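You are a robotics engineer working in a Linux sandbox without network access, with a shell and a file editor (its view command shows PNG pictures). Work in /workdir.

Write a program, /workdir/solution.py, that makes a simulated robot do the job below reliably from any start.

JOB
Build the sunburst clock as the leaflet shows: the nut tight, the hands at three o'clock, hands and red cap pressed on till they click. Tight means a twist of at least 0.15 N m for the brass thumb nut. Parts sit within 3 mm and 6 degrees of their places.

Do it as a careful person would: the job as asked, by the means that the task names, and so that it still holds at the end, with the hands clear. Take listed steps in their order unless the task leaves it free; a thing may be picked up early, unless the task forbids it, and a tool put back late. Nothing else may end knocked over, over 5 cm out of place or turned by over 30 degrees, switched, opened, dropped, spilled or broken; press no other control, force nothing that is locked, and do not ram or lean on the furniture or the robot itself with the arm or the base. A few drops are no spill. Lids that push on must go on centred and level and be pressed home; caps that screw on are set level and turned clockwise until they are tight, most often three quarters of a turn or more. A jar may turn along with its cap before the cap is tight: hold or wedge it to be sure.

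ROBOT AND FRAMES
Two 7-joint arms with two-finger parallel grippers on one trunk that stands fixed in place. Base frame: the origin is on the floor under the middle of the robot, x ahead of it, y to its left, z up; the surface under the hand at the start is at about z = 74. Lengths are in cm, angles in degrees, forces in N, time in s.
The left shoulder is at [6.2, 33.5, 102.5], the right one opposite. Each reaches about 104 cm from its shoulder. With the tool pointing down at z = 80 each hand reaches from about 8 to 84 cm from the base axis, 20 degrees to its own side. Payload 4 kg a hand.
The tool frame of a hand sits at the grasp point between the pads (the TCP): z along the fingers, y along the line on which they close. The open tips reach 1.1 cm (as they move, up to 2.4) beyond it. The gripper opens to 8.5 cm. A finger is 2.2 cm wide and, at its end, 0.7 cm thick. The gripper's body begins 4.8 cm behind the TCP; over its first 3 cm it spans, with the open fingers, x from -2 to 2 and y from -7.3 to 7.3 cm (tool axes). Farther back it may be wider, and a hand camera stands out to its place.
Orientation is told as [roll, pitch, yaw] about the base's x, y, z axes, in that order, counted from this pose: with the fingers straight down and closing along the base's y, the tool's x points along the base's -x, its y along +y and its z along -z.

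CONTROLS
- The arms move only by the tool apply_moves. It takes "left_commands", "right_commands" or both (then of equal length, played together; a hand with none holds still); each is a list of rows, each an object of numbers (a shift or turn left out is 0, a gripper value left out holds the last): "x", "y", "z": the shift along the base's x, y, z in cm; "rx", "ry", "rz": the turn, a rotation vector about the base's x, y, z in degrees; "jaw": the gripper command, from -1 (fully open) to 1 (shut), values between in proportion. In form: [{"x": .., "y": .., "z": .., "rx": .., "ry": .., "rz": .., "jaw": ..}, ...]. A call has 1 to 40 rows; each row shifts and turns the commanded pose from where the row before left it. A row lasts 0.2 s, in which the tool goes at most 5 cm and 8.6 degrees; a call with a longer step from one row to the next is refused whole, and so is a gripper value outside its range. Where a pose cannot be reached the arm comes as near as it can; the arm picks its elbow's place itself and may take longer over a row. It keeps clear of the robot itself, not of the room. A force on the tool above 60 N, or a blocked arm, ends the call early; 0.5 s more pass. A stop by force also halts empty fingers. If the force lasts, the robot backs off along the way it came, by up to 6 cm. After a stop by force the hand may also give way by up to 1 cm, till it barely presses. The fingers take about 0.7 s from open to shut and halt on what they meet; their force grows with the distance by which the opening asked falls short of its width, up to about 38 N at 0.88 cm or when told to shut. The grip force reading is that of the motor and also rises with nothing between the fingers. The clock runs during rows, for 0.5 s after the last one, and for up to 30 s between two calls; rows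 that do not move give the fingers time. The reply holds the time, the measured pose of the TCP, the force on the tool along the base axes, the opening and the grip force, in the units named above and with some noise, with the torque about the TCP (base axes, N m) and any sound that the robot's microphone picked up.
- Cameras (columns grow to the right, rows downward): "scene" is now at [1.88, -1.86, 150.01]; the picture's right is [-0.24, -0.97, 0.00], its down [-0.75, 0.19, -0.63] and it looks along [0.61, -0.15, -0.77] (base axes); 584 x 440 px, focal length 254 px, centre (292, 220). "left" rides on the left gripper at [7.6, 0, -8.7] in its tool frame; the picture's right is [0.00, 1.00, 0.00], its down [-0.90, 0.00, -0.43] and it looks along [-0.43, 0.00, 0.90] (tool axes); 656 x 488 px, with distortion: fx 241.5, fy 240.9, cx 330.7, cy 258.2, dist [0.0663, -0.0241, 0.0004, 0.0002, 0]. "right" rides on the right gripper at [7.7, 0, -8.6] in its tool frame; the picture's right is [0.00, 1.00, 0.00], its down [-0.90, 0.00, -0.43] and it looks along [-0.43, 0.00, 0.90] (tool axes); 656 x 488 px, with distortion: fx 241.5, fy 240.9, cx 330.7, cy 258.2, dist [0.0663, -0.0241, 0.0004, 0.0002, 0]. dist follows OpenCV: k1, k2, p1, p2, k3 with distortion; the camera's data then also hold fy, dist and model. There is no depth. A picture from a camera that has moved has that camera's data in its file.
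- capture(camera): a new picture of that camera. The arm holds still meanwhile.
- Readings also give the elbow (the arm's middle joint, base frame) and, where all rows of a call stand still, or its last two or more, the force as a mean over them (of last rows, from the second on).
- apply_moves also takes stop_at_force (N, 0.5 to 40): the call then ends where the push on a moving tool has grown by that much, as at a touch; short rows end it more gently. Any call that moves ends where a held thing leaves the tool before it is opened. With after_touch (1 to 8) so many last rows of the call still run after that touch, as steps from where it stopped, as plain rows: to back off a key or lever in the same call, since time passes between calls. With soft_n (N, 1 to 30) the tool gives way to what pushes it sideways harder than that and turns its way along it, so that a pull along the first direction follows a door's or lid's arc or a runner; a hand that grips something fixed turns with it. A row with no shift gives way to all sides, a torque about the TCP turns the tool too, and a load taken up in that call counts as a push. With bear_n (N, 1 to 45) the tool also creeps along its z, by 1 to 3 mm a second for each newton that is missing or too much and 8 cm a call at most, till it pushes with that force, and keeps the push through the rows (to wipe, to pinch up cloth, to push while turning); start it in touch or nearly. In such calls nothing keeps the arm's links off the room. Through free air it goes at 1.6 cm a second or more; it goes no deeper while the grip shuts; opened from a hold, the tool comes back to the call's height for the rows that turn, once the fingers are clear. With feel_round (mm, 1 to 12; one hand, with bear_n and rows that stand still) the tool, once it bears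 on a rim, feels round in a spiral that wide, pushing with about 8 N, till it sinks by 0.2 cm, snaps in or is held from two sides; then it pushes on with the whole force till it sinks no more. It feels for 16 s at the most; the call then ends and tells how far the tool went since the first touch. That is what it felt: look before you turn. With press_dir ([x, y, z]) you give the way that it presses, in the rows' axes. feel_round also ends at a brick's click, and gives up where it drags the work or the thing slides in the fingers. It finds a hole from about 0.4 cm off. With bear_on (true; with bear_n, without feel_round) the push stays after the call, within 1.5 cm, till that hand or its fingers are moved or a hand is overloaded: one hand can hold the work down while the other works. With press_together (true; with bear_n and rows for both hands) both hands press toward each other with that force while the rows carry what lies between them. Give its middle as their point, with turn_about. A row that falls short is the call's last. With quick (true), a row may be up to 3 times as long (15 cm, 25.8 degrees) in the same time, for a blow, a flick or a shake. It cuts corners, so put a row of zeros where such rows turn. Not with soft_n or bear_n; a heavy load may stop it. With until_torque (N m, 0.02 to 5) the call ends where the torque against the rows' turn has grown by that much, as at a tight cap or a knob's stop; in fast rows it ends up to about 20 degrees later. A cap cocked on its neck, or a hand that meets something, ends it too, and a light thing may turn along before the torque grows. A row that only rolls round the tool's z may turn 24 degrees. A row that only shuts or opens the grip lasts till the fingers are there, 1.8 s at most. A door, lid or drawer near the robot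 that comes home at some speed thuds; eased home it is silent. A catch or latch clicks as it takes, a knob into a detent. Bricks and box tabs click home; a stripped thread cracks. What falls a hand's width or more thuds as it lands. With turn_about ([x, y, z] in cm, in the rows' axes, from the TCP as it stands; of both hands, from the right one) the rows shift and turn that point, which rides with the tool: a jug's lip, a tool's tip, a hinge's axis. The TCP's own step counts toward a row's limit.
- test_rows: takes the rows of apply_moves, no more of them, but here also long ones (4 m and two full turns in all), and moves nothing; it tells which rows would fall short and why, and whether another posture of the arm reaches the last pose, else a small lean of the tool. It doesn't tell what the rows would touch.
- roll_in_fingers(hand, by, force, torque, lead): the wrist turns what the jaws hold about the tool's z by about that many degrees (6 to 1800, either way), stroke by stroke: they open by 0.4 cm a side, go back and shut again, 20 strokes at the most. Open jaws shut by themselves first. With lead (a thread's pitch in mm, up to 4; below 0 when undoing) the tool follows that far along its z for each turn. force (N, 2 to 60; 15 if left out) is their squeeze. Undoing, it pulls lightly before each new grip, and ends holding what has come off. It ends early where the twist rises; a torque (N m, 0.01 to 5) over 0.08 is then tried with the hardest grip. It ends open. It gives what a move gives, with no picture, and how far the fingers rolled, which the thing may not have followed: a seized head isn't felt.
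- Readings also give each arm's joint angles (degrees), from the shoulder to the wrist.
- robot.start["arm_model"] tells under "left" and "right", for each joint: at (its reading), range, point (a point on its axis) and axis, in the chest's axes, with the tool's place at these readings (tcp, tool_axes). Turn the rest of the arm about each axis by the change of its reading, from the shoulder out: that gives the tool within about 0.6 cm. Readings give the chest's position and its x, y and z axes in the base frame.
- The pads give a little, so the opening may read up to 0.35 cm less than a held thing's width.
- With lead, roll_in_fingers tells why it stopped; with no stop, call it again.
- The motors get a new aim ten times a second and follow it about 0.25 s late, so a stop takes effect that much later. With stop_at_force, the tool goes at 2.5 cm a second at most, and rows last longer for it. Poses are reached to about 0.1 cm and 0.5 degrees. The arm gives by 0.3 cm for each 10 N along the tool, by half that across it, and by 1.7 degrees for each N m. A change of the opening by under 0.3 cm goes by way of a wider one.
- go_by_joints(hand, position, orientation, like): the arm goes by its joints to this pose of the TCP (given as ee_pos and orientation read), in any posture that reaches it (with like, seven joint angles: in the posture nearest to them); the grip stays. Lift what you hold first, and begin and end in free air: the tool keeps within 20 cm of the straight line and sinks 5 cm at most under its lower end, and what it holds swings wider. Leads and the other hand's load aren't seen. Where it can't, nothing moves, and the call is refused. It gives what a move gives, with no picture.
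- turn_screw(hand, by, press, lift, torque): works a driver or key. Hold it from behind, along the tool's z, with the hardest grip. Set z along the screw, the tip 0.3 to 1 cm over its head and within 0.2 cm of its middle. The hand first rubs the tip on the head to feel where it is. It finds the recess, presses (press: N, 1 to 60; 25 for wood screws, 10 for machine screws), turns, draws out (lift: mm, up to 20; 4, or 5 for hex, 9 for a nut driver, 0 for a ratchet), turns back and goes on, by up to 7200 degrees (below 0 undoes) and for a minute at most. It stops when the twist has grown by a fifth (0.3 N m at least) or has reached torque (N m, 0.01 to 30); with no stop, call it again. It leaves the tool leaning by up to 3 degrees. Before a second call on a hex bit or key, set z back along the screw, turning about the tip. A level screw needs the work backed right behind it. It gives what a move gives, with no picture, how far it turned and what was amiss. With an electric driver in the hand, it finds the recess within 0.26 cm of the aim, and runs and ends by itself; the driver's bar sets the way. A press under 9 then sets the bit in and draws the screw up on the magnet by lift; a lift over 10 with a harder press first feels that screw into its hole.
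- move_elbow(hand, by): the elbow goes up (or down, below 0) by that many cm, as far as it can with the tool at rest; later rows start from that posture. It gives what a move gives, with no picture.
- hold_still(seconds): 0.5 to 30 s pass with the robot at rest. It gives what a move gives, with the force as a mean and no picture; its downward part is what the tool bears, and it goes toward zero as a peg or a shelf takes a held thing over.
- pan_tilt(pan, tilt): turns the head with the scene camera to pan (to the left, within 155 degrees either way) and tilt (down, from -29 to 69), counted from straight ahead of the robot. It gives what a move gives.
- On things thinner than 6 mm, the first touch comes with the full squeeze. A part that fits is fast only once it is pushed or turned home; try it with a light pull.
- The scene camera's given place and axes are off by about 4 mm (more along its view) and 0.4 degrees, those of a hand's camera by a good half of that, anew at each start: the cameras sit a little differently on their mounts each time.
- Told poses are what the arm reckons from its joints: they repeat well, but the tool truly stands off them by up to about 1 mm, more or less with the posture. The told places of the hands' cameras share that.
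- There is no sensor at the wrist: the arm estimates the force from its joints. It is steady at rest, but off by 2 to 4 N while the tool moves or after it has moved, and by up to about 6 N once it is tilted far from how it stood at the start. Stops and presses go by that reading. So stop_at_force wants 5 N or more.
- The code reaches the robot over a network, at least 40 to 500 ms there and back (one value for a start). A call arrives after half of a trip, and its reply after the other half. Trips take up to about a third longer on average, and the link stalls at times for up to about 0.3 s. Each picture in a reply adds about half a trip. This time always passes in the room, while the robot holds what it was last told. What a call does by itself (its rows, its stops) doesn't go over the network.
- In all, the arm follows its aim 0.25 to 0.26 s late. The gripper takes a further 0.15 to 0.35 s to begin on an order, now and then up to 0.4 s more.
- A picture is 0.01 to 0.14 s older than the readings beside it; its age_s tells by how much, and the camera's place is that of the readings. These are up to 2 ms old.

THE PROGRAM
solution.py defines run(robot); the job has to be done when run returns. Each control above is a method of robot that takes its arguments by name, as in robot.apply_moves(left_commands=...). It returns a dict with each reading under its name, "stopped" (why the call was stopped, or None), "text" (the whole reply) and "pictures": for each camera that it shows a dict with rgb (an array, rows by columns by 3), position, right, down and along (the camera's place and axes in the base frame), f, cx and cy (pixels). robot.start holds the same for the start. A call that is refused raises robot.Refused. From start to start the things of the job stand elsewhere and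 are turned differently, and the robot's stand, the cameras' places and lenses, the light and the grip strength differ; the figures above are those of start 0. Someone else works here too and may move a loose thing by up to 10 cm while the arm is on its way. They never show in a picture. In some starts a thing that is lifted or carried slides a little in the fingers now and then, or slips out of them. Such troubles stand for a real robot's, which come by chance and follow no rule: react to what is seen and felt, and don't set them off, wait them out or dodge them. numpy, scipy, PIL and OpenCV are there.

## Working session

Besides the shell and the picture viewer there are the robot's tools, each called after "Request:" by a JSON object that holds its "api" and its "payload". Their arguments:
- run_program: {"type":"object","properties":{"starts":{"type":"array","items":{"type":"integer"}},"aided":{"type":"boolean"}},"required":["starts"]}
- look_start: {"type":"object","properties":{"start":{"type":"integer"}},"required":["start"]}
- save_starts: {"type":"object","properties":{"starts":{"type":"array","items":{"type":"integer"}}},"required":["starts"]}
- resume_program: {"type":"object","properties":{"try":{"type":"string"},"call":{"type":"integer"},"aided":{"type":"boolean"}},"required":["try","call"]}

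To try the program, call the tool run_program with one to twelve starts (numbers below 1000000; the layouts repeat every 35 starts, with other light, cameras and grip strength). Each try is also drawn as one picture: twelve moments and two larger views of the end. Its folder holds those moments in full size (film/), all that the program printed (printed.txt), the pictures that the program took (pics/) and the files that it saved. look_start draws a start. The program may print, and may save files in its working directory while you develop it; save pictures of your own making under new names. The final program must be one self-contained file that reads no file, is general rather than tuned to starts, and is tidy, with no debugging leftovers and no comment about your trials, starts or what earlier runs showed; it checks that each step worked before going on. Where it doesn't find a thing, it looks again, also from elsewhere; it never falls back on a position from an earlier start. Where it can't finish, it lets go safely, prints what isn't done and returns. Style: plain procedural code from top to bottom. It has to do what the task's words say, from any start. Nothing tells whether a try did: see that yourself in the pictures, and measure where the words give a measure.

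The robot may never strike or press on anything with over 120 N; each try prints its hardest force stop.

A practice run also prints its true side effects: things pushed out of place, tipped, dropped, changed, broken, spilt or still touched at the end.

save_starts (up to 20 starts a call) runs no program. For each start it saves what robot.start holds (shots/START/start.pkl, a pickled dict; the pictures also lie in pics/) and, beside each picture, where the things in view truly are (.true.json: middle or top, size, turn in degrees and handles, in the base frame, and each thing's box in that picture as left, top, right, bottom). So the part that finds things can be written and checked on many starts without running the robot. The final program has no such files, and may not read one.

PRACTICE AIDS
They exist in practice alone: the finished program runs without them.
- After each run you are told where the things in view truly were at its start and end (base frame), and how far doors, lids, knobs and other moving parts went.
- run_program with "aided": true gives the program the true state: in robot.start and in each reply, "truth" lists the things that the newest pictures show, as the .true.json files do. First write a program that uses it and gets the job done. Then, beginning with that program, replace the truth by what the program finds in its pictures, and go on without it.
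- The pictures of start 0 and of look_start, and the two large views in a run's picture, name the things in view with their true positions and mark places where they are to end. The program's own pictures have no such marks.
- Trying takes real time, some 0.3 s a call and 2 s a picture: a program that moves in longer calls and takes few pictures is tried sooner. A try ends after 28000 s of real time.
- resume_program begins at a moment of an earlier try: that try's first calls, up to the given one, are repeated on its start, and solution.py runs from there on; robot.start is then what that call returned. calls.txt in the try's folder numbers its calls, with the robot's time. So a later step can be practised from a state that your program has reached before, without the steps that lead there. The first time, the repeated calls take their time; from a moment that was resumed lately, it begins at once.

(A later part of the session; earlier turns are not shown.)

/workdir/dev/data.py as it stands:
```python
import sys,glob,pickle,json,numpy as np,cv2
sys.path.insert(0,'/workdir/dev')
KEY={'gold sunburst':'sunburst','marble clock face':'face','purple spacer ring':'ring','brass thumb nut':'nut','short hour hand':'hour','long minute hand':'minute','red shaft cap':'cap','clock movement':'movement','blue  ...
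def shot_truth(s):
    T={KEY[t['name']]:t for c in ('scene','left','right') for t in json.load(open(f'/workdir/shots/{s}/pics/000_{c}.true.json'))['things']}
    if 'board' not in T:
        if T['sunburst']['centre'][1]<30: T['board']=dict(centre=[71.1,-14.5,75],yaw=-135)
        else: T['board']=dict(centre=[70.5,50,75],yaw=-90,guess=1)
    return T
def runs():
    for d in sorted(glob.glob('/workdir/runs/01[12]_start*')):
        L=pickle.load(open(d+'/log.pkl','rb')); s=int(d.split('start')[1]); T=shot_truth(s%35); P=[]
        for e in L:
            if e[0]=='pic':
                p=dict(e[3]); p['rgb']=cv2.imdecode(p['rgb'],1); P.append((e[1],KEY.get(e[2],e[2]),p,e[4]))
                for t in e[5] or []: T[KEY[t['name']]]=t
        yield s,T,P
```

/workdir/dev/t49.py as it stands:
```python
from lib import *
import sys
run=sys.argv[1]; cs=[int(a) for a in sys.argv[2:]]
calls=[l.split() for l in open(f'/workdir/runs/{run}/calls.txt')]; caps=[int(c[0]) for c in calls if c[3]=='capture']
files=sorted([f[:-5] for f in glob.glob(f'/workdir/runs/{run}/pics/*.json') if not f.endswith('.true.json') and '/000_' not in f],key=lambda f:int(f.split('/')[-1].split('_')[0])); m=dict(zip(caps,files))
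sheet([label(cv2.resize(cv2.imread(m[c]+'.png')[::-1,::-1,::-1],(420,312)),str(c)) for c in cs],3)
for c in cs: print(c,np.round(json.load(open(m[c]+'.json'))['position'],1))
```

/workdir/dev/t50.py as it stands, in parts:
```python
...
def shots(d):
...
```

```bash
cd /workdir/dev && python3 - <<'E'
import sys
sys.argv=['x']
exec(open('t50.py').read().split('for pat')[0])
P,a,b=shots('/workdir/runs/067_start73030')
for p in P:
    if 125<p[0]<300: print(p[0],p[1],np.round(p[2],1),np.round(p[3],2))
E
python3 t49.py 068_start73043 155 161 167 170 176 182 185 187 189 2>&1 | tail -12; grep -n "def sheet" -A8 lib.py
```

```text
126 260.1 [65.8 25.7 85.4] [ 0.01 -0.   -1.  ]
129 265.8 [65.6 23.7 85.4] [ 0. -0. -1.]
132 270.7 [66.7 24.5 80.5] [ 0.  0. -1.]
135 274.7 [66.7 24.5 77.5] [ 0.  0. -1.]
141 287.2 [65.8 30.6 85.5] [ 0.  0. -1.]
144 293.4 [46.6 21.3 85.4] [ 0. -0. -1.]
147 301.8 [49.5 22.7 85.4] [ 0.01 -0.   -1.  ]
150 308.9 [46.6 35.7 85.4] [ 0.  0. -1.]
153 316.2 [48.8 51.1 85.3] [ 0. -0. -1.]
156 321.8 [43.1 53.  85.6] [ 0.01 -0.   -1.  ]
159 328.4 [48.  23.3 85.4] [ 0.  0. -1.]
162 335.2 [48.5 25.2 85.4] [-0.  0. -1.]
167 342.5 [47.3 34.  85.4] [ 0. -0. -1.]
170 348.2 [46.8 20.5 85.4] [ 0.01  0.   -1.  ]
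173 356.1 [48.  43.1 85.4] [ 0. -0. -1.]
176 361.4 [47.1 33.2 91.9] [ 0. -0. -1.]
179 369.0 [49.2 62.7 85.5] [-0.  0. -1.]
182 375.5 [46.5 74.  90.6] [ 0. -0. -1.]
185 380.9 [48.7 70.4 85.4] [ 0.   -0.01 -1.  ]
188 387.5 [47.7 58.1 85.3] [-0. -0. -1.]
193 394.3 [47.7 58.  85.4] [ 0.01  0.   -1.  ]
196 400.5 [48.7 56.3 85.4] [ 0.01 -0.   -1.  ]
199 407.3 [47.3 58.7 85.3] [ 0. -0. -1.]
202 413.6 [48.1 71.5 85.4] [ 0.  0. -1.]
205 420.2 [49.2 61.8 85.4] [-0. -0. -1.]
208 426.5 [46.5 73.3 90.3] [ 0.  0. -1.]
211 431.9 [48.8 71.  85.4] [ 0. -0. -1.]
214 438.6 [46.8 58.8 85.4] [ 0. -0. -1.]
219 447.5 [46.7 79.9 85.4] [ 0. -0. -1.]
222 453.9 [47.9 64.4 85.4] [ 0. -0. -1.]
225 461.4 [45.4 68.1 85.3] [ 0.  0. -1.]
228 467.5 [47.1 56.1 86.3] [ 0. -0. -1.]
231 473.5 [48.9 37.6 85.8] [-0.  0. -1.]
234 479.4 [47.6 49.7 86.4] [ 0.  0. -1.]
237 486.4 [46.9 16.7 85.3] [ 0.  0. -1.]
240 493.3 [47.7 18.6 85.4] [ 0. -0. -1.]
245 501.1 [47.3 34.  85.4] [ 0.  0. -1.]
248 507.4 [47.6 41.1 85.3] [ 0. -0. -1.]
251 515.5 [66.8 26.  85.4] [-0. -0. -1.]
254 521.9 [65.3 24.7 85.5] [ 0.  0. -1.]
257 529.4 [66.7 24.5 80.5] [ 0. -0. -1.]
260 533.2 [66.7 24.5 77.5] [ 0. -0. -1.]
262 539.5 [67.6 55.1 84.9] [ 0. -0. -1.]
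Traceback (most recent call last):
  File "/workdir/dev/t49.py", line 6, in <module>
    sheet([label(cv2.resize(cv2.imread(m[c]+'.png')[::-1,::-1,::-1],(420,312)),str(c)) for c in cs],3)
                                       ~^^^
KeyError: 189
26:def sheet(ims,cols,path='/workdir/dev/a.png'):
27-    h=max(i.shape[0] for i in ims); w=max(i.shape[1] for i in ims); W=np.zeros((h*((len(ims)+cols-1)//cols),w*cols,3),np.uint8)
28-    for k,i in enumerate(ims): W[h*(k//cols):h*(k//cols)+i.shape[0],w*(k%cols):w*(k%cols)+i.shape[1]]=i
29-    cv2.imwrite(path,W[:,:,::-1])
30-def label(im,t):
31-    im=np.ascontiguousarray(im); cv2.putText(im,t,(2,12),0,0.42,(0,0,0),3); cv2.putText(im,t,(2,12),0,0.42,(255,255,0),1); return im
32-import pickle, json
33-def load_run(run):
34-    V=pickle.load(open(f'/workdir/runs/{run}/views.pkl','rb'))
```

```bash
cd /workdir/dev && python3 t49.py 067_start73030 132 135 141 144 147 159 248 251 254; sed -n 130,146p ../runs/067_start73030/calls.txt; ls src; grep -n "^def " src/e_*.py src/d_*.py
```

```text
132 [66.7 32.1 89.2]
135 [66.7 32.1 86.2]
141 [70.9 24.8 94.1]
144 [53.2 25.1 94. ]
147 [47.4 15.3 94.1]
159 [54.4 27.4 94.1]
248 [51.8 47.6 94. ]
251 [65.7 18.4 94. ]
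254 [72.8 23.6 94.1]
130 267.6 s apply_moves
131 270.6 s apply_moves
132 270.7 s capture
133 273.2 s apply_moves
134 274.6 s apply_moves
135 274.7 s capture
136 276.8 s apply_moves
137 278.0 s apply_moves
138 279.8 s apply_moves
139 281.1 s apply_moves
140 287.1 s apply_moves
141 287.2 s capture
142 289.7 s apply_moves
143 293.3 s apply_moves
144 293.4 s capture
145 296.6 s apply_moves
146 301.6 s apply_moves
a_head.py
b_see.py
c_arm.py
d_look.py
e_plan.py
f_job.py
z_log.py
src/e_plan.py:5:def seat_of(name):
src/e_plan.py:9:def opening_for(name):
src/e_plan.py:13:def grasps(name):
src/e_plan.py:31:def effort(hand, name, tools, lift):
src/e_plan.py:45:def room_from_sunburst(name, T):
src/e_plan.py:52:def free_places(name):
src/e_plan.py:66:def plan_righting(name):
src/e_plan.py:81:def plan(name, to_clock):
src/d_look.py:5:def take_picture():
src/d_look.py:15:def look():
src/d_look.py:28:def go_to_see(point, roll, offset):
src/d_look.py:41:def find_board():
src/d_look.py:52:def circle_round(point):
src/d_look.py:61:def calibrate(views):
src/d_look.py:81:def find_movement():
src/d_look.py:100:def use(hand):
src/d_look.py:110:def survey(names):
src/d_look.py:127:def inspect(name):
```

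View /workdir/dev/a.png

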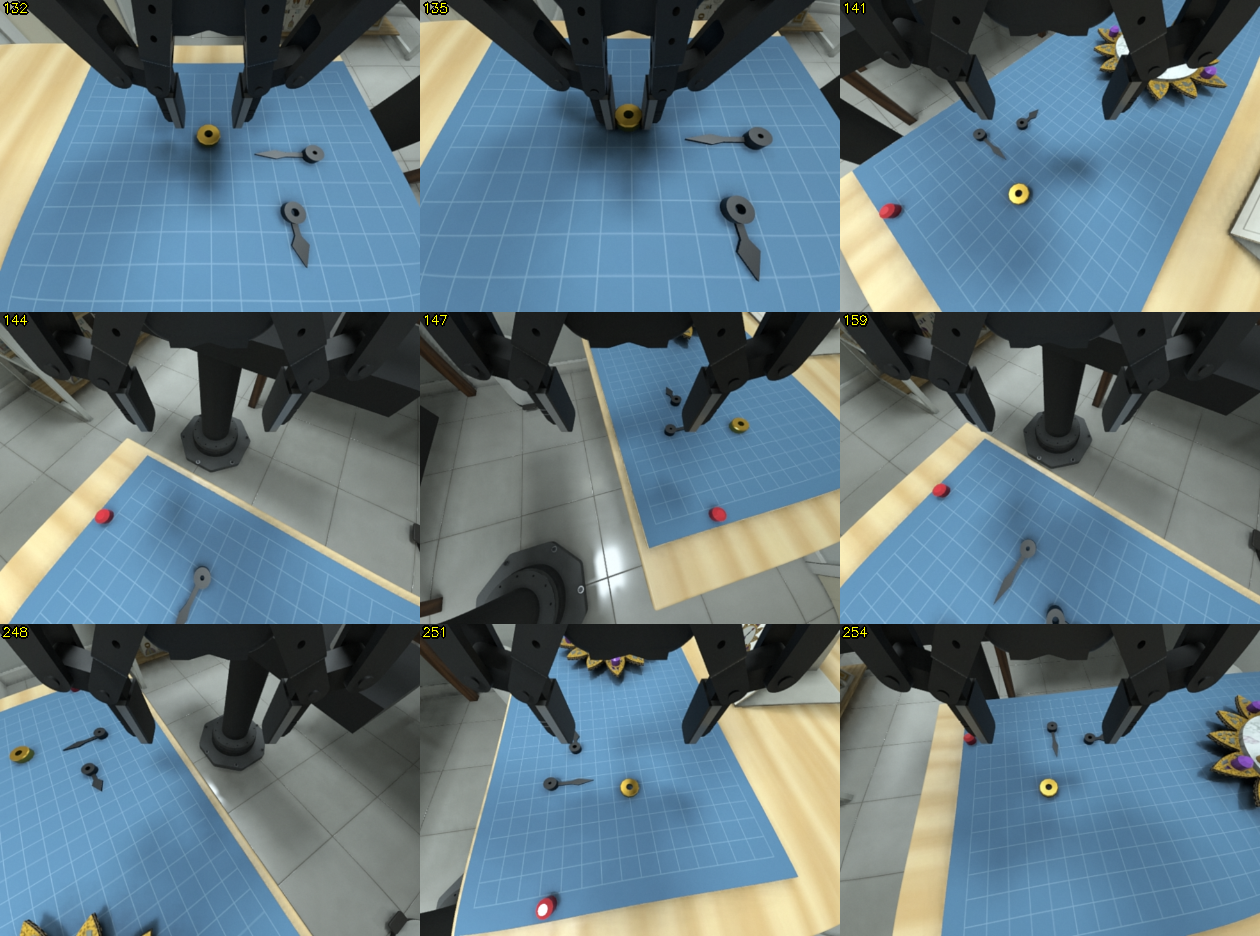

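```bash
cd /workdir/dev && cat src/d_look.py; cat lib.py
```

```text
# ---------------------------------------------------------------- looking

def take_picture():
    """A picture of the hand's camera, placed where the arm reckons it to be."""
    view = make_view(S.robot.capture(camera=S.hand)["pictures"][S.hand])
    view.told = told_tool() @ S.lens[S.hand]
    view.camera = S.bias[S.hand] @ view.told @ S.mount.get(S.hand, np.eye(4))
    view.tool, view.width = S.bias[S.hand] @ told_tool(), reading("grip_width")
    sort_colours(view)
    return view


def look():
    """A picture placed by the board's grid, which also tells how far the arm's readings are off."""
    view = take_picture()
    reckoned = view.camera
    enough = locate_camera(view, 0.12) > 30
    correction = view.camera @ inverse(reckoned)
    if not enough or np.linalg.norm((correction @ view.tool - view.tool)[:3, 3]) > 0.45:
        correction = np.eye(4)
    view.camera, view.tool = correction @ reckoned, correction @ view.tool
    S.drift[S.hand] = correction @ S.bias[S.hand]
    return view


def go_to_see(point, roll, offset):
    """Bring the point to this offset in the tool's frame, leaning no more than the reach requires."""
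    outward = unit((point - SHOULDER[S.hand]) * [1, 1, 0])
    yaw = np.degrees(np.arctan2(outward[1], outward[0])) + SIDE[S.hand] * roll
    for lean in range(0, 65, 5):
        axes = turn(lean * np.cross(outward, UP)) @ turn(yaw * UP) @ DOWN
        T = pose(axes, point - axes @ offset)
        T = raised(T, max(3 - clearance(T, gripper_discs(OPEN), 2.0), BOARD_TOP + SPINDLE + 3.5 - T[2, 3], 0))
        if posture(S.hand, T)[0] < 70.5:
            break
    travel(T, OPEN)


def find_board():
    """Turn the head till the board is seen."""
    pan, tilt = S.reply["head pan, tilt"]
    for more in (0, 30, -30, 60, -60):
        S.reply = S.robot.pan_tilt(pan=pan + more, tilt=tilt)
        S.board, share = board_in(make_view(S.robot.capture(camera="scene")["pictures"]["scene"]))
        if share > 0.5:
            return
    raise Trouble("the project board is not to be seen")


def circle_round(point):
    """Three pictures of a point on the board, with the hand rolled a third of a turn between them."""
    views = []
    for roll in (60, 180, 300):
        go_to_see(point, roll + 12 * (S.troubles % 3), [0, 0, 14])
        views.append(take_picture())
    return views


def calibrate(views):
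    """From views placed by the grid, work out how the camera truly sits on the hand."""
    if min([locate_camera(view, 0.4) for view in views]) < 30:
        raise Trouble("the board's grid is not to be seen")

    def unpack(p):
        return nudged(np.eye(4), np.r_[p[:3], 0, 0, p[3]], S.board[:3, 3]), pose(turn(p[7:]), p[4:7])

    def misfit(p):
        bias, mount = unpack(p)
        errors = [inverse(view.camera) @ bias @ view.told @ mount for view in views]
        return np.concatenate([np.r_[E[:3, 3] / 0.04, turn_of(E[:3, :3]) / 0.1] for E in errors]
                              + [p / [1, 1, 0.05, 2, 0.25, 0.25, 0.25, 0.3, 0.3, 0.3]])

    fit = least_squares(misfit, np.zeros(10))
    if np.abs(fit.fun).max() > 8:
        raise Trouble("the views of the grid disagree")
    S.bias[S.hand], S.mount[S.hand] = unpack(fit.x)


def find_movement():
    """Fix the board's place by the movement in its cradle, and measure the movement."""
    find_board()
    S.hand = S.main = min(SIDE, key=lambda hand: np.linalg.norm(S.board[:3, 3] - SHOULDER[hand]))
    S.bias[S.hand], S.mount = np.eye(4), {}
    views = circle_round(apply(S.board, [0, -1, 0]))
    sightings = [T for T, score in (detect("movement", view) for view in views) if score > 0.35]
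    if len(sightings) < 2:
        raise Trouble("the movement is not to be seen")
    place = np.mean([T[:3, 3] for T in sightings], 0)
    S.board = pose(S.board[:3, :3], place) @ inverse(CRADLE)
    calibrate(views)
    T, score = refine("movement", views, S.board @ CRADLE, LYING)
    if score < 0.35 or apart(T, S.board @ CRADLE) > 0.6:
        raise Trouble("the movement is not in its cradle")
    S.where["movement"] = quarter_turn(views, T, 2.4, pin_shine)[0]
    return True


def use(hand):
    """Go on with this arm; the other one makes room."""
    if hand != S.hand:
        travel(rest_pose(S.hand))
        S.hand = hand
    if hand not in S.mount:
        spots = apply(S.board, [[x, -4, 0] for x in range(-32, 33, 4)])
        calibrate(circle_round(min(spots, key=lambda spot: np.linalg.norm(spot - SHOULDER[hand]))))


def survey(names):
    """Look over the board, from other sides too, till these parts are found."""
    best = {name: 0.28 if PARTS[name].plate else 0.42 for name in names}
    for roll, y in ((180, 0), (110, -8), (250, 8)):
        for x in (0, 26, -28):
            use(S.main)
            go_to_see(apply(S.board, [x, y, 0]), roll, [6, 0, 22])
            view = look()
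            for name in names:
                T, score = detect(name, view)
                if score > best[name]:
                    S.where[name], best[name] = T, score
        if all(name in S.where for name in names):
            break
    return True


def inspect(name):
    """Measure from close by and from two sides how the part lies; search for it where it has gone."""
    span = PARTS[name].span
    for rolls in ((225, 135), (270, 180), (90, 180), (135, 225)):
        if name not in S.where:
            survey([name])
        views, sightings = [], []
        for roll in rolls if name in S.where else ():
            place = S.where[name][:3, 3]
            distance = {hand: np.linalg.norm((place - SHOULDER[hand])[:2]) for hand in SIDE}
            use(S.main if distance[S.main] < 86 else min(SIDE, key=distance.get))
            go_to_see(place, roll, [0.9 + 0.37 * span, 0, 8.4 + 0.5 * span])
            view = look()
            T, score = detect(name, view)
            if score > (0.25 if PARTS[name].plate else 0.4):
                S.where[name] = T
                views.append(view)
                sightings.append(T)
        if len(views) == 2:
            T, score = measure(name, views, sightings)
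            if score > 0.45:
                S.where[name] = T
                return
        if not views:
            S.where.pop(name, None)
    raise Trouble(f"the {PARTS[name].title} is not to be found")
import glob
_ns={}
src=''.join(open(f).read() for f in sorted(glob.glob('/workdir/dev/src/[a-y]_*.py')))
exec(compile(src,'/workdir/dev/all.py','exec'),globals()); open('/workdir/dev/all.py','w').write(src)
from data import *
def true_pose(name,t):
    T=level_pose(*t['centre'][:2],t['centre'][2]-{'sunburst':.85,'face':.85,'movement':3.5}.get(name,PARTS[name].height/2),t['yaw'])
    return T@level_pose(*{'hour':(-1.4,0),'minute':(0,-2.25)}.get(name,(0,0)),0)
def board_pose(t):
    c=t['centre'][:2]
    if t['yaw']==-135: c=[71.086,-14.486]
    return level_pose(*c,74.8,t['yaw'])
def drawn(view,items,zoom=1,box=None):
    im=np.clip(view.rgb,0,255).astype(np.uint8)
    x0,y0,x1,y1=box or (0,0,im.shape[1],im.shape[0])
    im=cv2.warpAffine(im,np.array([[zoom,0,-x0*zoom],[0,zoom,-y0*zoom]],float),(int((x1-x0)*zoom),int((y1-y0)*zoom)),flags=cv2.INTER_CUBIC)
    for name,T in items:
        for v,P,n,g,w in edge_marks([view],PARTS[name].shapes,T,2):
            u=project(view,P)
            for a,b,ww in zip(u,u+n*g[:,None],w):
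                cv2.circle(im,tuple(np.round((a-[x0,y0])*zoom).astype(int).tolist()),1 if zoom>1.5 else 0,(0,255,0) if ww>0.5 else (255,255,0) if ww>0.2 else (255,0,0),-1)
    return im[::-1,::-1]
def crop(view,name,T,size=200,half=None):
    u=project(view,apply(T,[0,0,0.4])); h=half or (PARTS[name].span+1)*view.focal[0]/np.linalg.norm(T[:3,3]-view.camera[:3,3])
    return cv2.resize(drawn(view,[(name,T)],size/(2*h),(u[0]-h,u[1]-h,u[0]+h,u[1]+h)),(size,size))
def sheet(ims,cols,path='/workdir/dev/a.png'):
    h=max(i.shape[0] for i in ims); w=max(i.shape[1] for i in ims); W=np.zeros((h*((len(ims)+cols-1)//cols),w*cols,3),np.uint8)
    for k,i in enumerate(ims): W[h*(k//cols):h*(k//cols)+i.shape[0],w*(k%cols):w*(k%cols)+i.shape[1]]=i
    cv2.imwrite(path,W[:,:,::-1])
def label(im,t):
    im=np.ascontiguousarray(im); cv2.putText(im,t,(2,12),0,0.42,(0,0,0),3); cv2.putText(im,t,(2,12),0,0.42,(255,255,0),1); return im
import pickle, json
def load_run(run):
    V=pickle.load(open(f'/workdir/runs/{run}/views.pkl','rb'))
    calls=[l.split() for l in open(f'/workdir/runs/{run}/calls.txt')]
    caps=[int(c[0]) for c in calls if c[3]=='capture']
    files=sorted([f[:-5] for f in glob.glob(f'/workdir/runs/{run}/pics/*.json') if not f.endswith('.true.json') and '/000_' not in f],key=lambda f:int(f.split('/')[-1].split('_')[0]))
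    assert len(caps)==len(files),(len(caps),len(files))
    m=dict(zip(caps,files))
    for v in V: v['file']=m[v['call']]
    return V
def view_of(run,v):
    S.board=v['board']; S.where=dict(v['where']); S.done=list(v['done']); S.load=v['load']; S.hold=v['hold']
    d=json.load(open(v['file']+'.json')); d['rgb']=cv2.imread(v['file']+'.png')[:,:,::-1]
    w=make_view(d); w.told=w.camera; w.camera=v['camera'].copy(); w.tool=v['tool'].copy(); w.width=v['width']; sort_colours(w)
    return w
S.troubles=0
```

```bash
cd /workdir/dev && sed -n 135,230p src/a_head.py; cat src/b_see.py
```

```text
def kit_part(title, colour, radius, height, seat, hole, **more):
    """A round part; the other parts add to this.

    shapes: (kind, colour, points) that outline it; marks: (colour, weight, points) that tell
    how it is turned; bumps: (x, y, radius, top) of what stands in the fingers' way;
    handles: where the fingers take it, and width: how wide it is there.
    """
    part = SimpleNamespace(title=title, colour=colour, radius=radius, height=height, seat=seat,
                           shapes=[("solid", colour, drum(radius, 0, height)),
                                   ("flat", colour, circle(radius, height))], marks=[],
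                           bumps=[(0, 0, radius, height)], handles=[(0, 0, 0)], width=2 * radius,
                           span=radius, plate=False, pointer=None, clicks=False)
    vars(part).update(more)
    if hole:
        part.shapes.append(("hole", colour, circle(hole, height)))
    return part


def kit_plate(title, colour, radius, seat, rim, bumps, stud_ring, stud_radius, stud_colours):
    """A disc that goes over the shaft and the pin; the fingers take it by one of its four studs."""
    studs = stud_ring * QUARTERS
    span = np.linalg.norm(rim[:, :2], axis=1).max()
    shapes = [("flat", colour, rim), ("hole", colour, circle(0.27, 0.5, 0, PIN))]
    shapes += [("solid", c, drum(0.945 * stud_radius, 0.5, 1.38, *s)) for c, s in zip(stud_colours, studs)]
    marks = [(c, 0.25, circle(0.3, 1.2, *s)[::9]) for c, s in zip(stud_colours, studs)]
    return kit_part(title, colour, radius, 0.5, seat, 0.44, shapes=shapes, marks=marks, span=span,
                    bumps=bumps + [(0, 0, radius, 0.5)] + [(*s, stud_radius, 1.7) for s in studs],
                    handles=[(*s, 0.5) for s in studs], width=2 * stud_radius, plate=True)


def kit_hand(title, seat, hole, pointer, blade):
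    """blade: pairs of distance from the hole and half width."""
    R = turn([0, 0, pointer])
    along, half = np.array(blade).T
    rim = np.c_[np.r_[along, along[::-1]], np.r_[-half, half[::-1]], np.full(2 * len(along), 0.12)]
    spine = np.c_[np.linspace(1.3, along[-1] - 0.7, 8), np.zeros(8), np.full(8, 0.12)]
    around = np.r_[spine + [0, 1.1, 0], spine - [0, 1.1, 0]]
    return kit_part(title, "dark", 0.8, 0.8, seat, hole, span=along[-1], pointer=pointer, clicks=True,
                    shapes=[("solid", "dark", drum(0.8, 0, 0.8)), ("open", "dark", rim @ R.T)],
                    marks=[("black", 1, spine @ R.T), ("black", -1, around @ R.T)],
                    bumps=[(0, 0, 0.8, 0.8)] + [(*p[:2], 0.7, 0.15) for p in spine[1::2] @ R.T])


def kit_movement():
    """The movement's case with the shaft and the pin that stand on it."""
    corners = 2.8 * np.array([[1, 1], [-1, 1], [-1, -1], [1, -1]])
    case = np.r_[np.c_[corners, np.full(4, 1.2)], np.c_[corners, np.full(4, 1.6)]]
    shapes = [("solid", "dark", case), ("solid", "brass", drum(0.385, 1.7, 4.5)),
              ("solid", "brass", drum(0.17, 5.5, 6.7))]
    return kit_part("movement", "dark", 2.8, 1.6, 0, 0, shapes=shapes, span=5.5, marks=[("dark", 1, 0.85 * case)],
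                    bumps=[(0, 0, 5.3, 1.6), (0, PIN, 0.25, 3.0), (0, 0, 0.4, SPINDLE)])


PARTS = {
    "movement": kit_movement(),
    "sunburst": kit_plate("gold sunburst", "brass", 7.5, 1.6, *rays(), 7.95, 0.8, ["purple"] * 4),
    "face": kit_plate("clock face", "white", 6.4, 2.1, circle(6.4, 0.5), [], 5.4, 0.64,
                      ["red", "gold", "gold", "gold"]),
    "ring": kit_part("purple ring", "purple", 1.6, 0.8, 2.6, 0.44),
    "nut": kit_part("thumb nut", "brass", 1.19, 0.9, 3.4, 0.4,
                    shapes=[("solid", "brass", np.r_[drum(1.19, 0.15, 0.75), drum(1.04, 0, 0.9)])]),
    "hour": kit_hand("hour hand", 4.55, 0.3, 0, [(0.9, 0.26), (1.65, 0.26), (2.27, 0.66), (3.62, 0.03)]),
    "minute": kit_hand("minute hand", 5.45, 0.2, 90, [(0.9, 0.23), (2.4, 0.23), (3.3, 0.43), (5.27, 0.03)]),
    "cap": kit_part("red cap", "red", 0.75, 1.2, 6.33, 0, clicks=True,
                    shapes=[("solid", "red", np.r_[drum(0.75, 0.1, 0.97), circle(0.44, 1.2)])]),
}
ORDER = ["sunburst", "face", "ring", "nut", "hour", "minute", "cap"]


# ---------------------------------------------------------------- pictures

def make_view(picture):
    u, _, v = np.linalg.svd(np.array([picture["right"], picture["down"], picture["along"]], float))
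    return SimpleNamespace(camera=pose((u @ v).T, picture["position"]), tool=None, width=None,
                           focal=np.array([picture["f"], picture.get("fy", picture["f"])]),
                           centre=np.array([picture["cx"], picture["cy"]]),
                           dist=np.array(picture.get("dist", np.zeros(5)), float),
                           rgb=cv2.GaussianBlur(np.asarray(picture["rgb"], np.float32), (0, 0), 0.6))


def project(view, points):
    """The pixels of points in the base frame."""
    q = (points - view.camera[:3, 3]) @ view.camera[:3, :3]
    x, y = (np.clip(q[..., i] / np.maximum(q[..., 2], 1e-3), -1.8, 1.8) for i in (0, 1))
    k, r2 = view.dist, x * x + y * y
    gain = 1 + r2 * (k[0] + r2 * (k[1] + r2 * k[4]))
    u = x * gain + 2 * k[2] * x * y + k[3] * (r2 + 2 * x * x)
    v = y * gain + 2 * k[3] * x * y + k[2] * (r2 + 2 * y * y)
    return np.where((r2 < 3)[..., None], np.stack([u, v], -1) * view.focal + view.centre, -1e3)


def sample(image, pixels):
    grid = pixels.reshape(len(pixels), -1, 2).astype(np.float32)
    values = cv2.remap(image, grid[..., 0], grid[..., 1], cv2.INTER_LINEAR)
    return values.reshape(pixels.shape[:-1] + image.shape[2:])


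def tip_length(width):
    """How far the finger tips reach beyond the grasp point."""
    return np.interp(width, [2.1, 2.9, 4.25, 6.4, 8.5], [2.4, 2.34, 2.2, 1.77, 1.08])


def in_sight(view, points):
    """Which points are in the picture and not behind the gripper."""
    pixels = project(view, points)
    seen = ((pixels > 6) & (pixels < np.array(view.rgb.shape[1::-1]) - 7)).all(-1)
    if view.tool is not None:
        to_tool = inverse(view.tool)
        eye, q = apply(to_tool, view.camera[:3, 3]), apply(to_tool, points)
        for x in (1.2, 0.4, -0.4, -1.2):
            share = (eye[0] - x) / np.maximum(eye[0] - q[..., 0], 1e-6)
            y = np.abs(eye[1] + share * (q[..., 1] - eye[1])) - view.width / 2
            back = tip_length(view.width) - eye[2] - share * (q[..., 2] - eye[2])
            finger = (back > -0.15) & (y > -0.12 - 0.3 * np.maximum(back - 3.5, 0)) & (y < 1.1 + 1.2 * back)
            seen &= (share >= 1) | ~(finger | (back > tip_length(view.width) + 3.2))
    return seen


def board_raster(step, half, z=0.0):
    x, y = np.meshgrid(np.arange(-half[0], half[0] + 0.01, step), np.arange(-half[1], half[1] + 0.01, step))
    return apply(S.board, np.stack([x, y, np.full_like(x, z)], -1))


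def sort_colours(view):
    """Balance the picture on the board's blue and rate each pixel for the colours of the kit."""
    spots = board_raster(1.0, BOARD_HALF - 1)
    colours = sample(view.rgb, project(view, spots))[in_sight(view, spots)]
    colours = colours[colours[:, 1] > 1.08 * colours[:, 0] + 3]
    if len(colours) > 20:  # keep the bluest, as in cold light the white face looks blue too
        redness = colours[:, 0] / (colours[:, 2] + 1)
        colours = colours[redness <= 1.3 * np.percentile(redness, 15)]
    light = np.median(colours[:, 1]) if len(colours) > 20 else 150.0
    colours = colours[colours.max(1) < 245]
    gain = BOARD_HUE / np.median(colours / colours[:, 1:2], 0) if len(colours) > 20 else np.ones(3)
    burnt = ramp(view.rgb.max(2), 243, 254)
    balanced = view.rgb * (1 + (1 - burnt[..., None]) * (gain - 1))
    hue, sat, value = cv2.split(cv2.cvtColor(balanced.astype(np.float32), cv2.COLOR_RGB2HSV))
    sat = sat * value / (value + 6)

    def near(middle, half):
        return ramp(np.abs(wrap(hue - middle)), half + 6, half - 6)

    vivid = ramp(sat * (1 + 1.2 * burnt), 0.14, 0.26)
    warm = near(45, 22)
    gold = warm * ramp(sat, 0.48, 0.62)
    white = (1 - vivid) * ramp(value / light, 0.5, 0.95)
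    glare = (1 - vivid) * ramp(value / min(1.6 * light, 250), 0.8, 1)
    tones = {"blue": near(200, 35) * vivid, "gold": gold, "white": white,
             "brass": np.minimum(0.55 * warm * vivid + 0.45 * gold + glare, 1),
             "purple": near(283, 32) * ramp(sat, 0.15, 0.3),
             "red": near(355, 18) * ramp(sat, 0.2, 0.4),
             "dark": np.maximum((1 - vivid) * ramp(value / light, 1.7, 0.5), ramp(value / light, 0.3, 0.15))}
    tones["black"] = tones["dark"] / (1 + 3 * value / light)
    view.tones = {colour: tone.astype(np.float32) for colour, tone in tones.items()}


# ---------------------------------------------------------------- fitting poses to pictures

def peak_of(curve, score):
    """For each row, the best index by score, and the curve's peak there to a fraction of a step."""
    rows, i = np.arange(len(curve)), score[:, 1:-1].argmax(1) + 1
    before, at, after = curve[rows, i - 1], curve[rows, i], curve[rows, i + 1]
    return i, np.clip(0.5 * (before - after) / np.minimum(before - 2 * at + after, -1e-9), -1, 1)


def fit_pose(find_marks, T, pivot, spread, reaches):
    """Move T so that its marks fall on what the pictures show; spread tells how far it may be off.

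    find_marks(T, reach) lists (view, points, normals in the picture, gaps in pixels, weights).
    """
    total, prior = np.zeros(6), np.asarray(spread, float) ** -2
    for reach in reaches:
        rows, gaps, weights = [np.zeros((0, 6))], [[]], [[]]
        for view, points, normals, gap, weight in find_marks(nudged(T, total, pivot), reach):
            pixels = project(view, points)
            slope = np.stack([((project(view, points + 0.01 * e) - pixels) * normals).sum(1) * 100
                              for e in np.eye(3)], 1)
            rows.append(np.c_[slope, np.radians(np.cross(points - pivot - total[:3], slope))])
            gaps.append(gap)
            weights.append(weight)
        J, gaps, weights = np.vstack(rows), np.concatenate(gaps), np.concatenate(weights)
        step = np.zeros(6)
        for scale in reach * np.array([1, 0.6, 0.4, 0.3, 0.3]):
            weighted = J.T * (2 * weights / (1 + ((J @ step - gaps) / scale) ** 2))
            step = np.linalg.solve(weighted @ J + np.diag(prior), weighted @ gaps - prior * total)
        total += step
    return nudged(T, total, pivot)


def grid_marks(view, board, reach):
    """Where the board's grid lines are seen, up to reach / 10 cm from where they are expected."""
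    lines = [(x, y, 1, 0) for x in range(-40, 41, 2) for y in range(-14, 15, 2)]
    lines = np.array(lines + [(x, y, 0, 1) for x in range(-39, 40, 2) for y in range(-15, 16, 2)], float)
    points = apply(board, np.c_[lines[:, :2] * GRID, np.zeros(len(lines))])
    across = lines[:, 2:] @ board[:3, :2].T
    along = np.cross(board[:3, 2], across)
    pixels = project(view, points)
    normals = unit(project(view, points + 0.1 * along) - pixels)[:, ::-1] * [1, -1]
    zoom = ((project(view, points + 0.1 * across) - pixels) * normals).sum(1) * 10
    use = in_sight(view, points) & (np.abs(zoom) > 5)
    if not use.any():
        return []
    points, across, along, normals, zoom = (a[use] for a in (points, across, along, normals, zoom))
    offsets = np.linspace(-0.92, 0.92, 47)
    patch = project(view, points[:, None, None] + across[:, None, None] * offsets[:, None, None]
                    + along[:, None, None] * np.linspace(-0.7, 0.7, 7)[:, None])
    shade = np.log(sample(view.rgb, patch)[..., :2].sum(-1) + 5).mean(2)
    ridge = ndimage.gaussian_filter1d(shade, 1.1) - ndimage.gaussian_filter1d(shade, 4.5, mode="nearest")
    on_board = ndimage.minimum_filter1d(sample(view.tones["blue"], patch).mean(2), 11) > 0.6
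    crest = ridge == ndimage.maximum_filter1d(ridge, 3)
    score = ridge * (on_board & crest & (np.abs(offsets) <= reach / 10))
    i, fraction = peak_of(ridge, score)
    return [(view, points, normals, (offsets[i] + 0.04 * fraction) * zoom, 1.0 * (score.max(1) > 0.012))]


def locate_camera(view, spread):
    """Correct the camera's pose by the grid. Returns how many pieces of line agree with it."""
    seen = fit_pose(lambda T, reach: grid_marks(view, T, reach), S.board, view.camera[:3, 3],
                    [spread] * 3 + [1.5 * spread] * 3, (7, 4, 2) if spread > 0.3 else (5, 2))
    view.camera = S.board @ inverse(seen) @ view.camera
    return sum(weight[np.abs(gap) < 0.8].sum() for *_, gap, weight in grid_marks(view, S.board, 2))


def outline(view, T, kind, points):
    """Evenly spaced points on the outline of one shape, with their outward normals in the picture."""
    points = apply(T, points)
    if kind == "solid":
        points = points[cv2.convexHull(project(view, points).astype(np.float32), returnPoints=False).ravel()]
    points = np.r_[points, points[:1]]
    pixels = project(view, points)
    sides = np.diff(pixels, axis=0)
    outward = np.sign((pixels[:-1, 0] * sides[:, 1] - pixels[:-1, 1] * sides[:, 0]).sum())
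    lengths = np.linalg.norm(sides, axis=1) + 1e-9
    ends = np.cumsum(lengths)
    total = ends[-2] if kind == "open" else ends[-1]
    count = int(np.clip(total / 2.5, 8, 200))
    at = (np.arange(count) + 0.5) * total / count
    i = np.searchsorted(ends, at)
    spaced = points[i + 1] + ((ends[i] - at) / lengths[i])[:, None] * (points[i] - points[i + 1])
    return spaced, unit(sides[i])[:, ::-1] * [1, -1] * outward * (-1 if kind == "hole" else 1)


def edge_marks(views, shapes, T, reach):
    """For each shape and view, the edges found within reach pixels of the outline."""
    marks = []
    offsets = np.arange(-np.ceil(reach) - 3, np.ceil(reach) + 3.5)
    for view in views:
        for kind, colour, points in shapes:
            if not in_sight(view, apply(T, points)).any():
                continue
            points, normals = outline(view, T, kind, points)
            use = in_sight(view, points)
            if not use.any():
                continue
            points, normals = points[use], normals[use]
            patch = (project(view, points)[:, None, None] + normals[:, None, None] * offsets[:, None, None]
                     + (normals[:, ::-1] * [1, -1])[:, None, None] * np.array([[-1], [0], [1]]))
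            rgb = sample(view.rgb, patch).mean(2)
            change = ndimage.gaussian_filter1d(rgb - 0.55 * rgb.mean(2, keepdims=True), 0.8, 1, 1, mode="nearest")
            edge = np.linalg.norm(change, axis=2) / (rgb.mean((1, 2))[:, None] + 25)
            tone = sample(view.tones[colour], patch).mean(2)
            light = rgb.sum(2) + 1
            if kind == "hole":
                tone = tone * light / light.max(1, keepdims=True)
            elif colour == "dark":
                tone = tone * (light.min(1, keepdims=True) + 30) / (light + 30)
            inner, outer = np.roll(tone, 2, 1), np.roll(tone, -2, 1)
            likely = np.clip(2.5 * (inner - outer), 0, 1) * 0.7 + 0.3 * ramp(inner, 0.1, 0.5)
            crest = edge == ndimage.maximum_filter1d(edge, 3)
            weight = np.tanh(edge / 0.06) * likely * crest * (np.abs(offsets) <= reach)
            i, fraction = peak_of(edge, weight * np.exp(-0.5 * (offsets / reach) ** 2))
            marks.append((view, points, normals, offsets[i] + fraction, weight[np.arange(len(i)), i]))
    return marks


def match(name, views, T):
    """How well the part at this pose agrees with the views, from 0 to 1, in the worst of them."""
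    hidden = ("flat", "hole") if 60 < tilt_of(T) < 120 else ("hole",) * bool(on_shaft(T))
    shapes = [shape for shape in PARTS[name].shapes if shape[0] not in hidden]
    scores = []
    for view in views:
        marks = edge_marks([view], shapes, T, 2)
        rated = [weight * np.exp(-0.5 * (gap / 1.2) ** 2) for *_, gap, weight in marks]
        count = sum(len(r) for r in rated)
        whole = sum(len(outline(view, T, kind, points)[0]) for kind, _, points in shapes) if count else 1
        scores.append(sum(r.sum() for r in rated) / max(count, 0.45 * whole))
    return min(scores)


def refine(name, views, T, spread, reaches=(6, 4, 3, 2, 2)):
    """Fit the part's outline to the views. Returns its pose and how well it matches."""
    part = PARTS[name]
    fitted = fit_pose(lambda at, reach: edge_marks(views, part.shapes, at, reach), T,
                      apply(T, [0, 0, part.height / 2]), spread, reaches)
    if not part.marks:
        fitted = fitted @ level_pose(0, 0, 0, -yaw_of(inverse(T) @ fitted))
    return fitted, match(name, views, fitted)


def match_of(fit):
    return fit[1]


LYING = (1, 1, 0.001, 0.01, 0.01, 15)  # spreads for a part that lies flat at a known height
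SLIDING = (0.2, 0.2, 0.7, 0.01, 0.01, 15)  # for one that sits level on the shaft at some height
FREE = (1, 1, 0.7, 20, 20, 20)


def refine_turned(name, views, T, pivot, spread):
    """As refine, for a part that may have swung about this point by up to 36 degrees."""
    part = PARTS[name]
    if not part.marks:
        return refine(name, views, T, spread)
    marks = np.vstack([points for _, weight, points in part.marks if weight > 0])

    def rating(fit):
        return fit[1] * (0.3 + np.mean([in_sight(view, apply(fit[0], marks)) for view in views]))

    starts = [nudged(T, np.r_[0, 0, 0, a * T[:3, 2]], pivot) for a in range(-36, 37, 4 if part.plate else 6)]
    return max((refine(name, views, start, spread) for start in starts), key=rating)


def best_yaw(name, view, T):
    """Turn the part about its own axis so that its marks fit the picture."""
    if not PARTS[name].marks:
        return T
    yaws = np.arange(0, 360, 3)
    axes = T[:3, :3] @ turn(yaws[:, None] * [0, 0, 1])
    score = 0
    for colour, weight, points in PARTS[name].marks:
        spots = np.einsum("nij,kj->nki", axes, points) + T[:3, 3]
        tone = sample(view.tones[colour], project(view, spots)) * in_sight(view, spots)
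        score = score + weight * tone.mean(1)
    return T @ level_pose(0, 0, 0, yaws[ndimage.gaussian_filter1d(score, 1, mode="wrap").argmax()])


def quarter_turn(views, T, z, rate):
    """Turn T by quarters so that the pin's place rates best; also returns by how much it wins."""
    scores = np.zeros(4)
    for view in views:
        for i, (x, y) in enumerate(PIN * QUARTERS):
            spots = apply(T, np.stack([circle(0.1, z, x, y), circle(0.55, z, x, y)]))
            scores[i] += rate(view, project(view, spots)) * in_sight(view, spots).all() / len(views)
    return T @ level_pose(0, 0, 0, -90 * scores.argmax()), np.diff(np.sort(scores))[-1]


def hole_darkness(view, pixels):
    middle, around = sample(view.rgb[..., 0], pixels).mean(1) + 10
    return 1 - middle / around


def pin_shine(view, pixels):
    return sample(view.tones["brass"], pixels)[0].mean()


def on_shaft(T):
    return "movement" in S.where and apart(T, S.where["movement"]) < 0.6


def beyond_edge(point):
    """How far a point lies outside the board, and the level way outward from there."""
    local = apply(inverse(S.board), point)[:2]
    beyond = np.abs(local) - BOARD_HALF
    way = np.sign(local) * unit(np.maximum(beyond, 1e-3 * (beyond == beyond.max())))
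    return beyond @ np.abs(way), S.board[:3, :2] @ way


def height_at(points, margin=0.0, skip=None):
    """Top of the table and of the known things within the margin of these points."""
    x, y, _ = np.moveaxis(apply(inverse(S.board), points), -1, 0)
    over_board = (np.abs(x) < BOARD_HALF[0] + 0.1) & (np.abs(y) < BOARD_HALF[1] + 0.1)
    leaflet = (np.abs(x) < 30 + margin) * (TABLE_TOP + 2 * (y + margin - 19.5))
    top = np.maximum(np.where(over_board, BOARD_TOP, TABLE_TOP), leaflet)
    for name, T in S.where.items():
        for bump_x, bump_y, radius, height in PARTS[name].bumps if name != skip else []:
            bump = apply(T, [bump_x, bump_y, height])
            near = np.hypot(points[..., 0] - bump[0], points[..., 1] - bump[1]) < radius + margin
            top = np.maximum(top, near * (max(bump[2], T[2, 3]) + radius * np.linalg.norm(T[2, :2])))
    return top


def resting_place(name, view, point):
    """Where the part lies whose top is seen in line with this point: on the clock, board or table."""
    eye, part = view.camera[:3, 3], PARTS[name]

    def lying_at(z):
        place = eye + (point - eye) * (z + part.height - eye[2]) / (point[2] - eye[2])
        return level_pose(*place[:2], z, yaw_of(S.board))

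    levels = [(part.seat, 0.6)] if "movement" in S.where else []
    levels += [(PARTS[n].seat + 0.5, PARTS[n].span - 1) for n in ("face", "sunburst") if n in S.done and n != name]
    for height, radius in levels:
        if apart(lying_at(BOARD_TOP + height), S.where["movement"]) < radius:
            return lying_at(BOARD_TOP + height)
    return lying_at(BOARD_TOP if beyond_edge(point)[0] < part.radius / 2 else TABLE_TOP)


def tipped(name, T):
    """The part at this place, tipped over the board's edge with its rim on the table."""
    radius, tilts = PARTS[name].radius, np.radians(np.arange(1, 50, 0.2))
    beyond, outward = beyond_edge(T[:3, 3])
    tilt = tilts[np.abs(radius * np.sin(tilts) + beyond * np.tan(tilts) - BOARD_TOP + TABLE_TOP).argmin()]
    axes = turn(np.cross([0, 0, np.degrees(tilt)], outward)) @ turn([0, 0, yaw_of(T)])
    return pose(axes, [*T[:2, 3], TABLE_TOP + radius * np.sin(tilt)])


def away_from_clock(T):
    return unit((T - S.where["movement"])[:3, 3] * [1, 1, 0])


def on_rim(name, centre, yaw):
    """The part standing on its rim, with its x axis up."""
    axes = turn(yaw * UP) @ turn([0, -90, 0])
    return pose(axes, centre - axes @ [0, 0, PARTS[name].height / 2])


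def tumbled(name, view, T):
    """Other ways in which a part seen at the flat pose T may lie: propped on the clock, or on its rim."""
    part, eye = PARTS[name], view.camera[:3, 3]
    sight = apply(T, [0, 0, part.height / 2]) - eye

    def in_line(z):
        return eye + sight * (z - eye[2]) / sight[2]

    if part.plate:
        return [pose(turn(tilt * np.cross(UP, away_from_clock(T))) @ T[:3, :3],
                     in_line(BOARD_TOP + part.span * np.sin(np.radians(tilt)))) for tilt in (10, 20, 30)]
    if part.marks or apart(T, S.where["movement"]) < PARTS["sunburst"].span:
        return []
    return [on_rim(name, in_line(T[2, 3] + part.radius), yaw) for yaw in range(0, 180, 30)]


def detect(name, view):
    """Look for a part in the whole picture. Returns its rough pose and its match."""
    part, step = PARTS[name], 0.5 if PARTS[name].radius > 2 else 0.2
    spots = board_raster(step, BOARD_HALF + [9, 5], part.height)
    seen = in_sight(view, spots) & (np.linalg.norm(spots - view.camera[:3, 3], axis=-1) < 55)
    seen = seen.astype(np.float32)
    tone = sample(view.tones[part.colour], project(view, spots)) * seen
    inner = part.span - 1 if name == "sunburst" else part.radius + 0.45
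    n = int((inner + 1) / step) + 1
    radius = step * np.hypot(*np.mgrid[-n:n + 1, -n:n + 1])
    contrast = 0
    for sign, kernel in ((1, radius < part.radius), (-1, (radius > inner) & (radius < inner + 1))):
        kernel = (kernel / kernel.sum()).astype(np.float32)
        sums = [cv2.filter2D(a, -1, kernel, borderType=cv2.BORDER_CONSTANT) for a in (tone, seen)]
        contrast = contrast + sign * sums[0] / np.maximum(sums[1], 0.7 if sign > 0 else 0.2)
    peaks = np.argwhere((contrast == ndimage.maximum_filter(contrast, n)) & (contrast > 0.12))
    peaks = sorted(peaks, key=lambda p: -contrast[tuple(p)])[:3 if part.radius > 2 else 10]
    starts = [resting_place(name, view, spots[tuple(peak)]) for peak in peaks]
    if name in ORDER and name in S.where and on_shaft(S.where[name]):
        starts.append(seat_of(name))
    rival = {"hour": "minute", "minute": "hour"}.get(name)
    best = None, 0.0
    for start in starts:
        T, score = refine(name, [view], best_yaw(name, view, start), LYING)
        if S.troubles and score < 0.55:
            fits = [refine(name, [view], best_yaw(name, view, other), FREE, (12, 9, 6, 4, 3, 2, 2))
                    for other in tumbled(name, view, start)]
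            T, score = max([(T, score)] + [fit for fit in fits if fit[1] > max(score + 0.15, 0.45)], key=match_of)
        score *= in_sight(view, apply(T, circle(part.radius, part.height))).mean() ** 0.5
        if not on_shaft(T) and height_at(T[:3, 3], 0.3, name) > max(T[2, 3], BOARD_TOP) + 0.3:
            score *= 0.5
        if score > best[1]:
            if not rival or refine(rival, [view], best_yaw(rival, view, start), LYING)[1] < score:
                best = T, score
    return best


def measure(name, views, sightings):
    """The part's pose from two views in which it was sighted, however it lies, and its match."""
    part = PARTS[name]
    middle = np.array([0, 0, part.height / 2])
    eyes = [view.camera[:3, 3] for view in views]
    ways = [unit(apply(T, 1.4 * middle) - eye) for T, eye in zip(sightings, eyes)]
    across = [np.eye(3) - np.outer(way, way) for way in ways]
    centre = np.linalg.solve(sum(across), sum(a @ eye for a, eye in zip(across, eyes))) - 0.4 * middle
    fits = [refine(name, views, T, LYING) for T in sightings]
    if abs(beyond_edge(centre)[0]) < part.radius + 1:
        yaw = yaw_of(max(fits, key=match_of)[0])
        on_board, on_table = (refine(name, views, level_pose(*centre[:2], z, yaw), LYING)
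                              for z in (BOARD_TOP, TABLE_TOP))
        on_edge = level_pose(*centre, yaw), 0
        for _ in range(3):
            on_edge = refine(name, views, tipped(name, on_edge[0]), LYING)
        fits = [fit for fit, low, high in ((on_board, -99, 0.1), (on_edge, -0.4, part.radius),
                                           (on_table, part.radius - 0.12, 99))
                if low < beyond_edge(fit[0][:3, 3])[0] < high] or fits
    T, score = max(fits, key=match_of)
    if on_shaft(T) and not part.plate:
        T, score = refine(name, views, level_pose(*centre[:2], centre[2] - middle[2], yaw_of(T)), SLIDING)
    elif score < 0.5 or part.plate or tilt_of(T) > 60:
        tilts = [30 * turn(a * UP)[0] for a in range(0, 360, 60) if not part.plate]
        axes = [turn(tilt) @ turn(yaw_of(T) * UP) for tilt in [[0, 0, 0]] + tilts]
        if part.pointer is not None:
            axes.append(axes[0] @ turn(180 * turn(part.pointer * UP)[:, 0]))
        starts = [T, *sightings] + [pose(R, centre - R @ middle) for R in axes]
        free = max((refine(name, views, start, FREE) for start in starts), key=match_of)
        if free[1] > score + (0.12 if tilt_of(T) < 3 else 0):
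            T, score = free
    if S.troubles and not part.marks and not on_shaft(T):
        centre[2] = height_at(centre, skip=name) + part.radius
        standing = max((refine(name, views, on_rim(name, centre, yaw), LYING) for yaw in range(0, 360, 30)),
                       key=match_of)
        if standing[1] > score + 0.16 * (score > 0.6) or tilt_of(T) > 60:
            T, score = standing
    if name == "sunburst":
        T, lead = quarter_turn(views, T, 0.5, hole_darkness)
        score *= lead > 0.08
    return T, score


def board_in(view):
    """The board's rough pose in a picture of the whole scene, and the share of it that shows."""
    x, y = np.meshgrid(np.arange(160), np.arange(-130, 130))
    spots = np.stack([x, y, np.full(x.shape, BOARD_TOP)], -1)
    colours = sample(view.rgb / view.rgb.mean((0, 1)), project(view, spots))
    tint = (colours[..., 2] - colours[..., 0]) / (colours[..., 2] + colours[..., 0] + 0.1)
    blue_not_wood = (ramp(tint, 0.07, 0.15) - ramp(-tint, 0.07, 0.15)).astype(np.float32)
    around = np.moveaxis(np.mgrid[-50:51, -50:51][::-1], 0, -1)
    best = None, 0.0
    for yaw in range(-180, 0):
        beyond = (np.abs(around @ turn([0, 0, yaw])[:2, :2]) - BOARD_HALF).max(-1)
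        kernel = (1.5 * ramp(beyond, 0.5, -0.5) - 0.5 * (beyond < 3)).astype(np.float32)
        scores = cv2.filter2D(blue_not_wood, -1, kernel, borderType=cv2.BORDER_CONSTANT) / (4 * BOARD_HALF.prod())
        if scores.max() > best[1]:
            best = level_pose(*spots.reshape(-1, 3)[scores.argmax()], yaw), scores.max()
    if best[0] is not None and best[0][:2, 1] @ best[0][:2, 3] < 0:
        return best[0] @ level_pose(0, 0, 0, 180), best[1]
    return best
```

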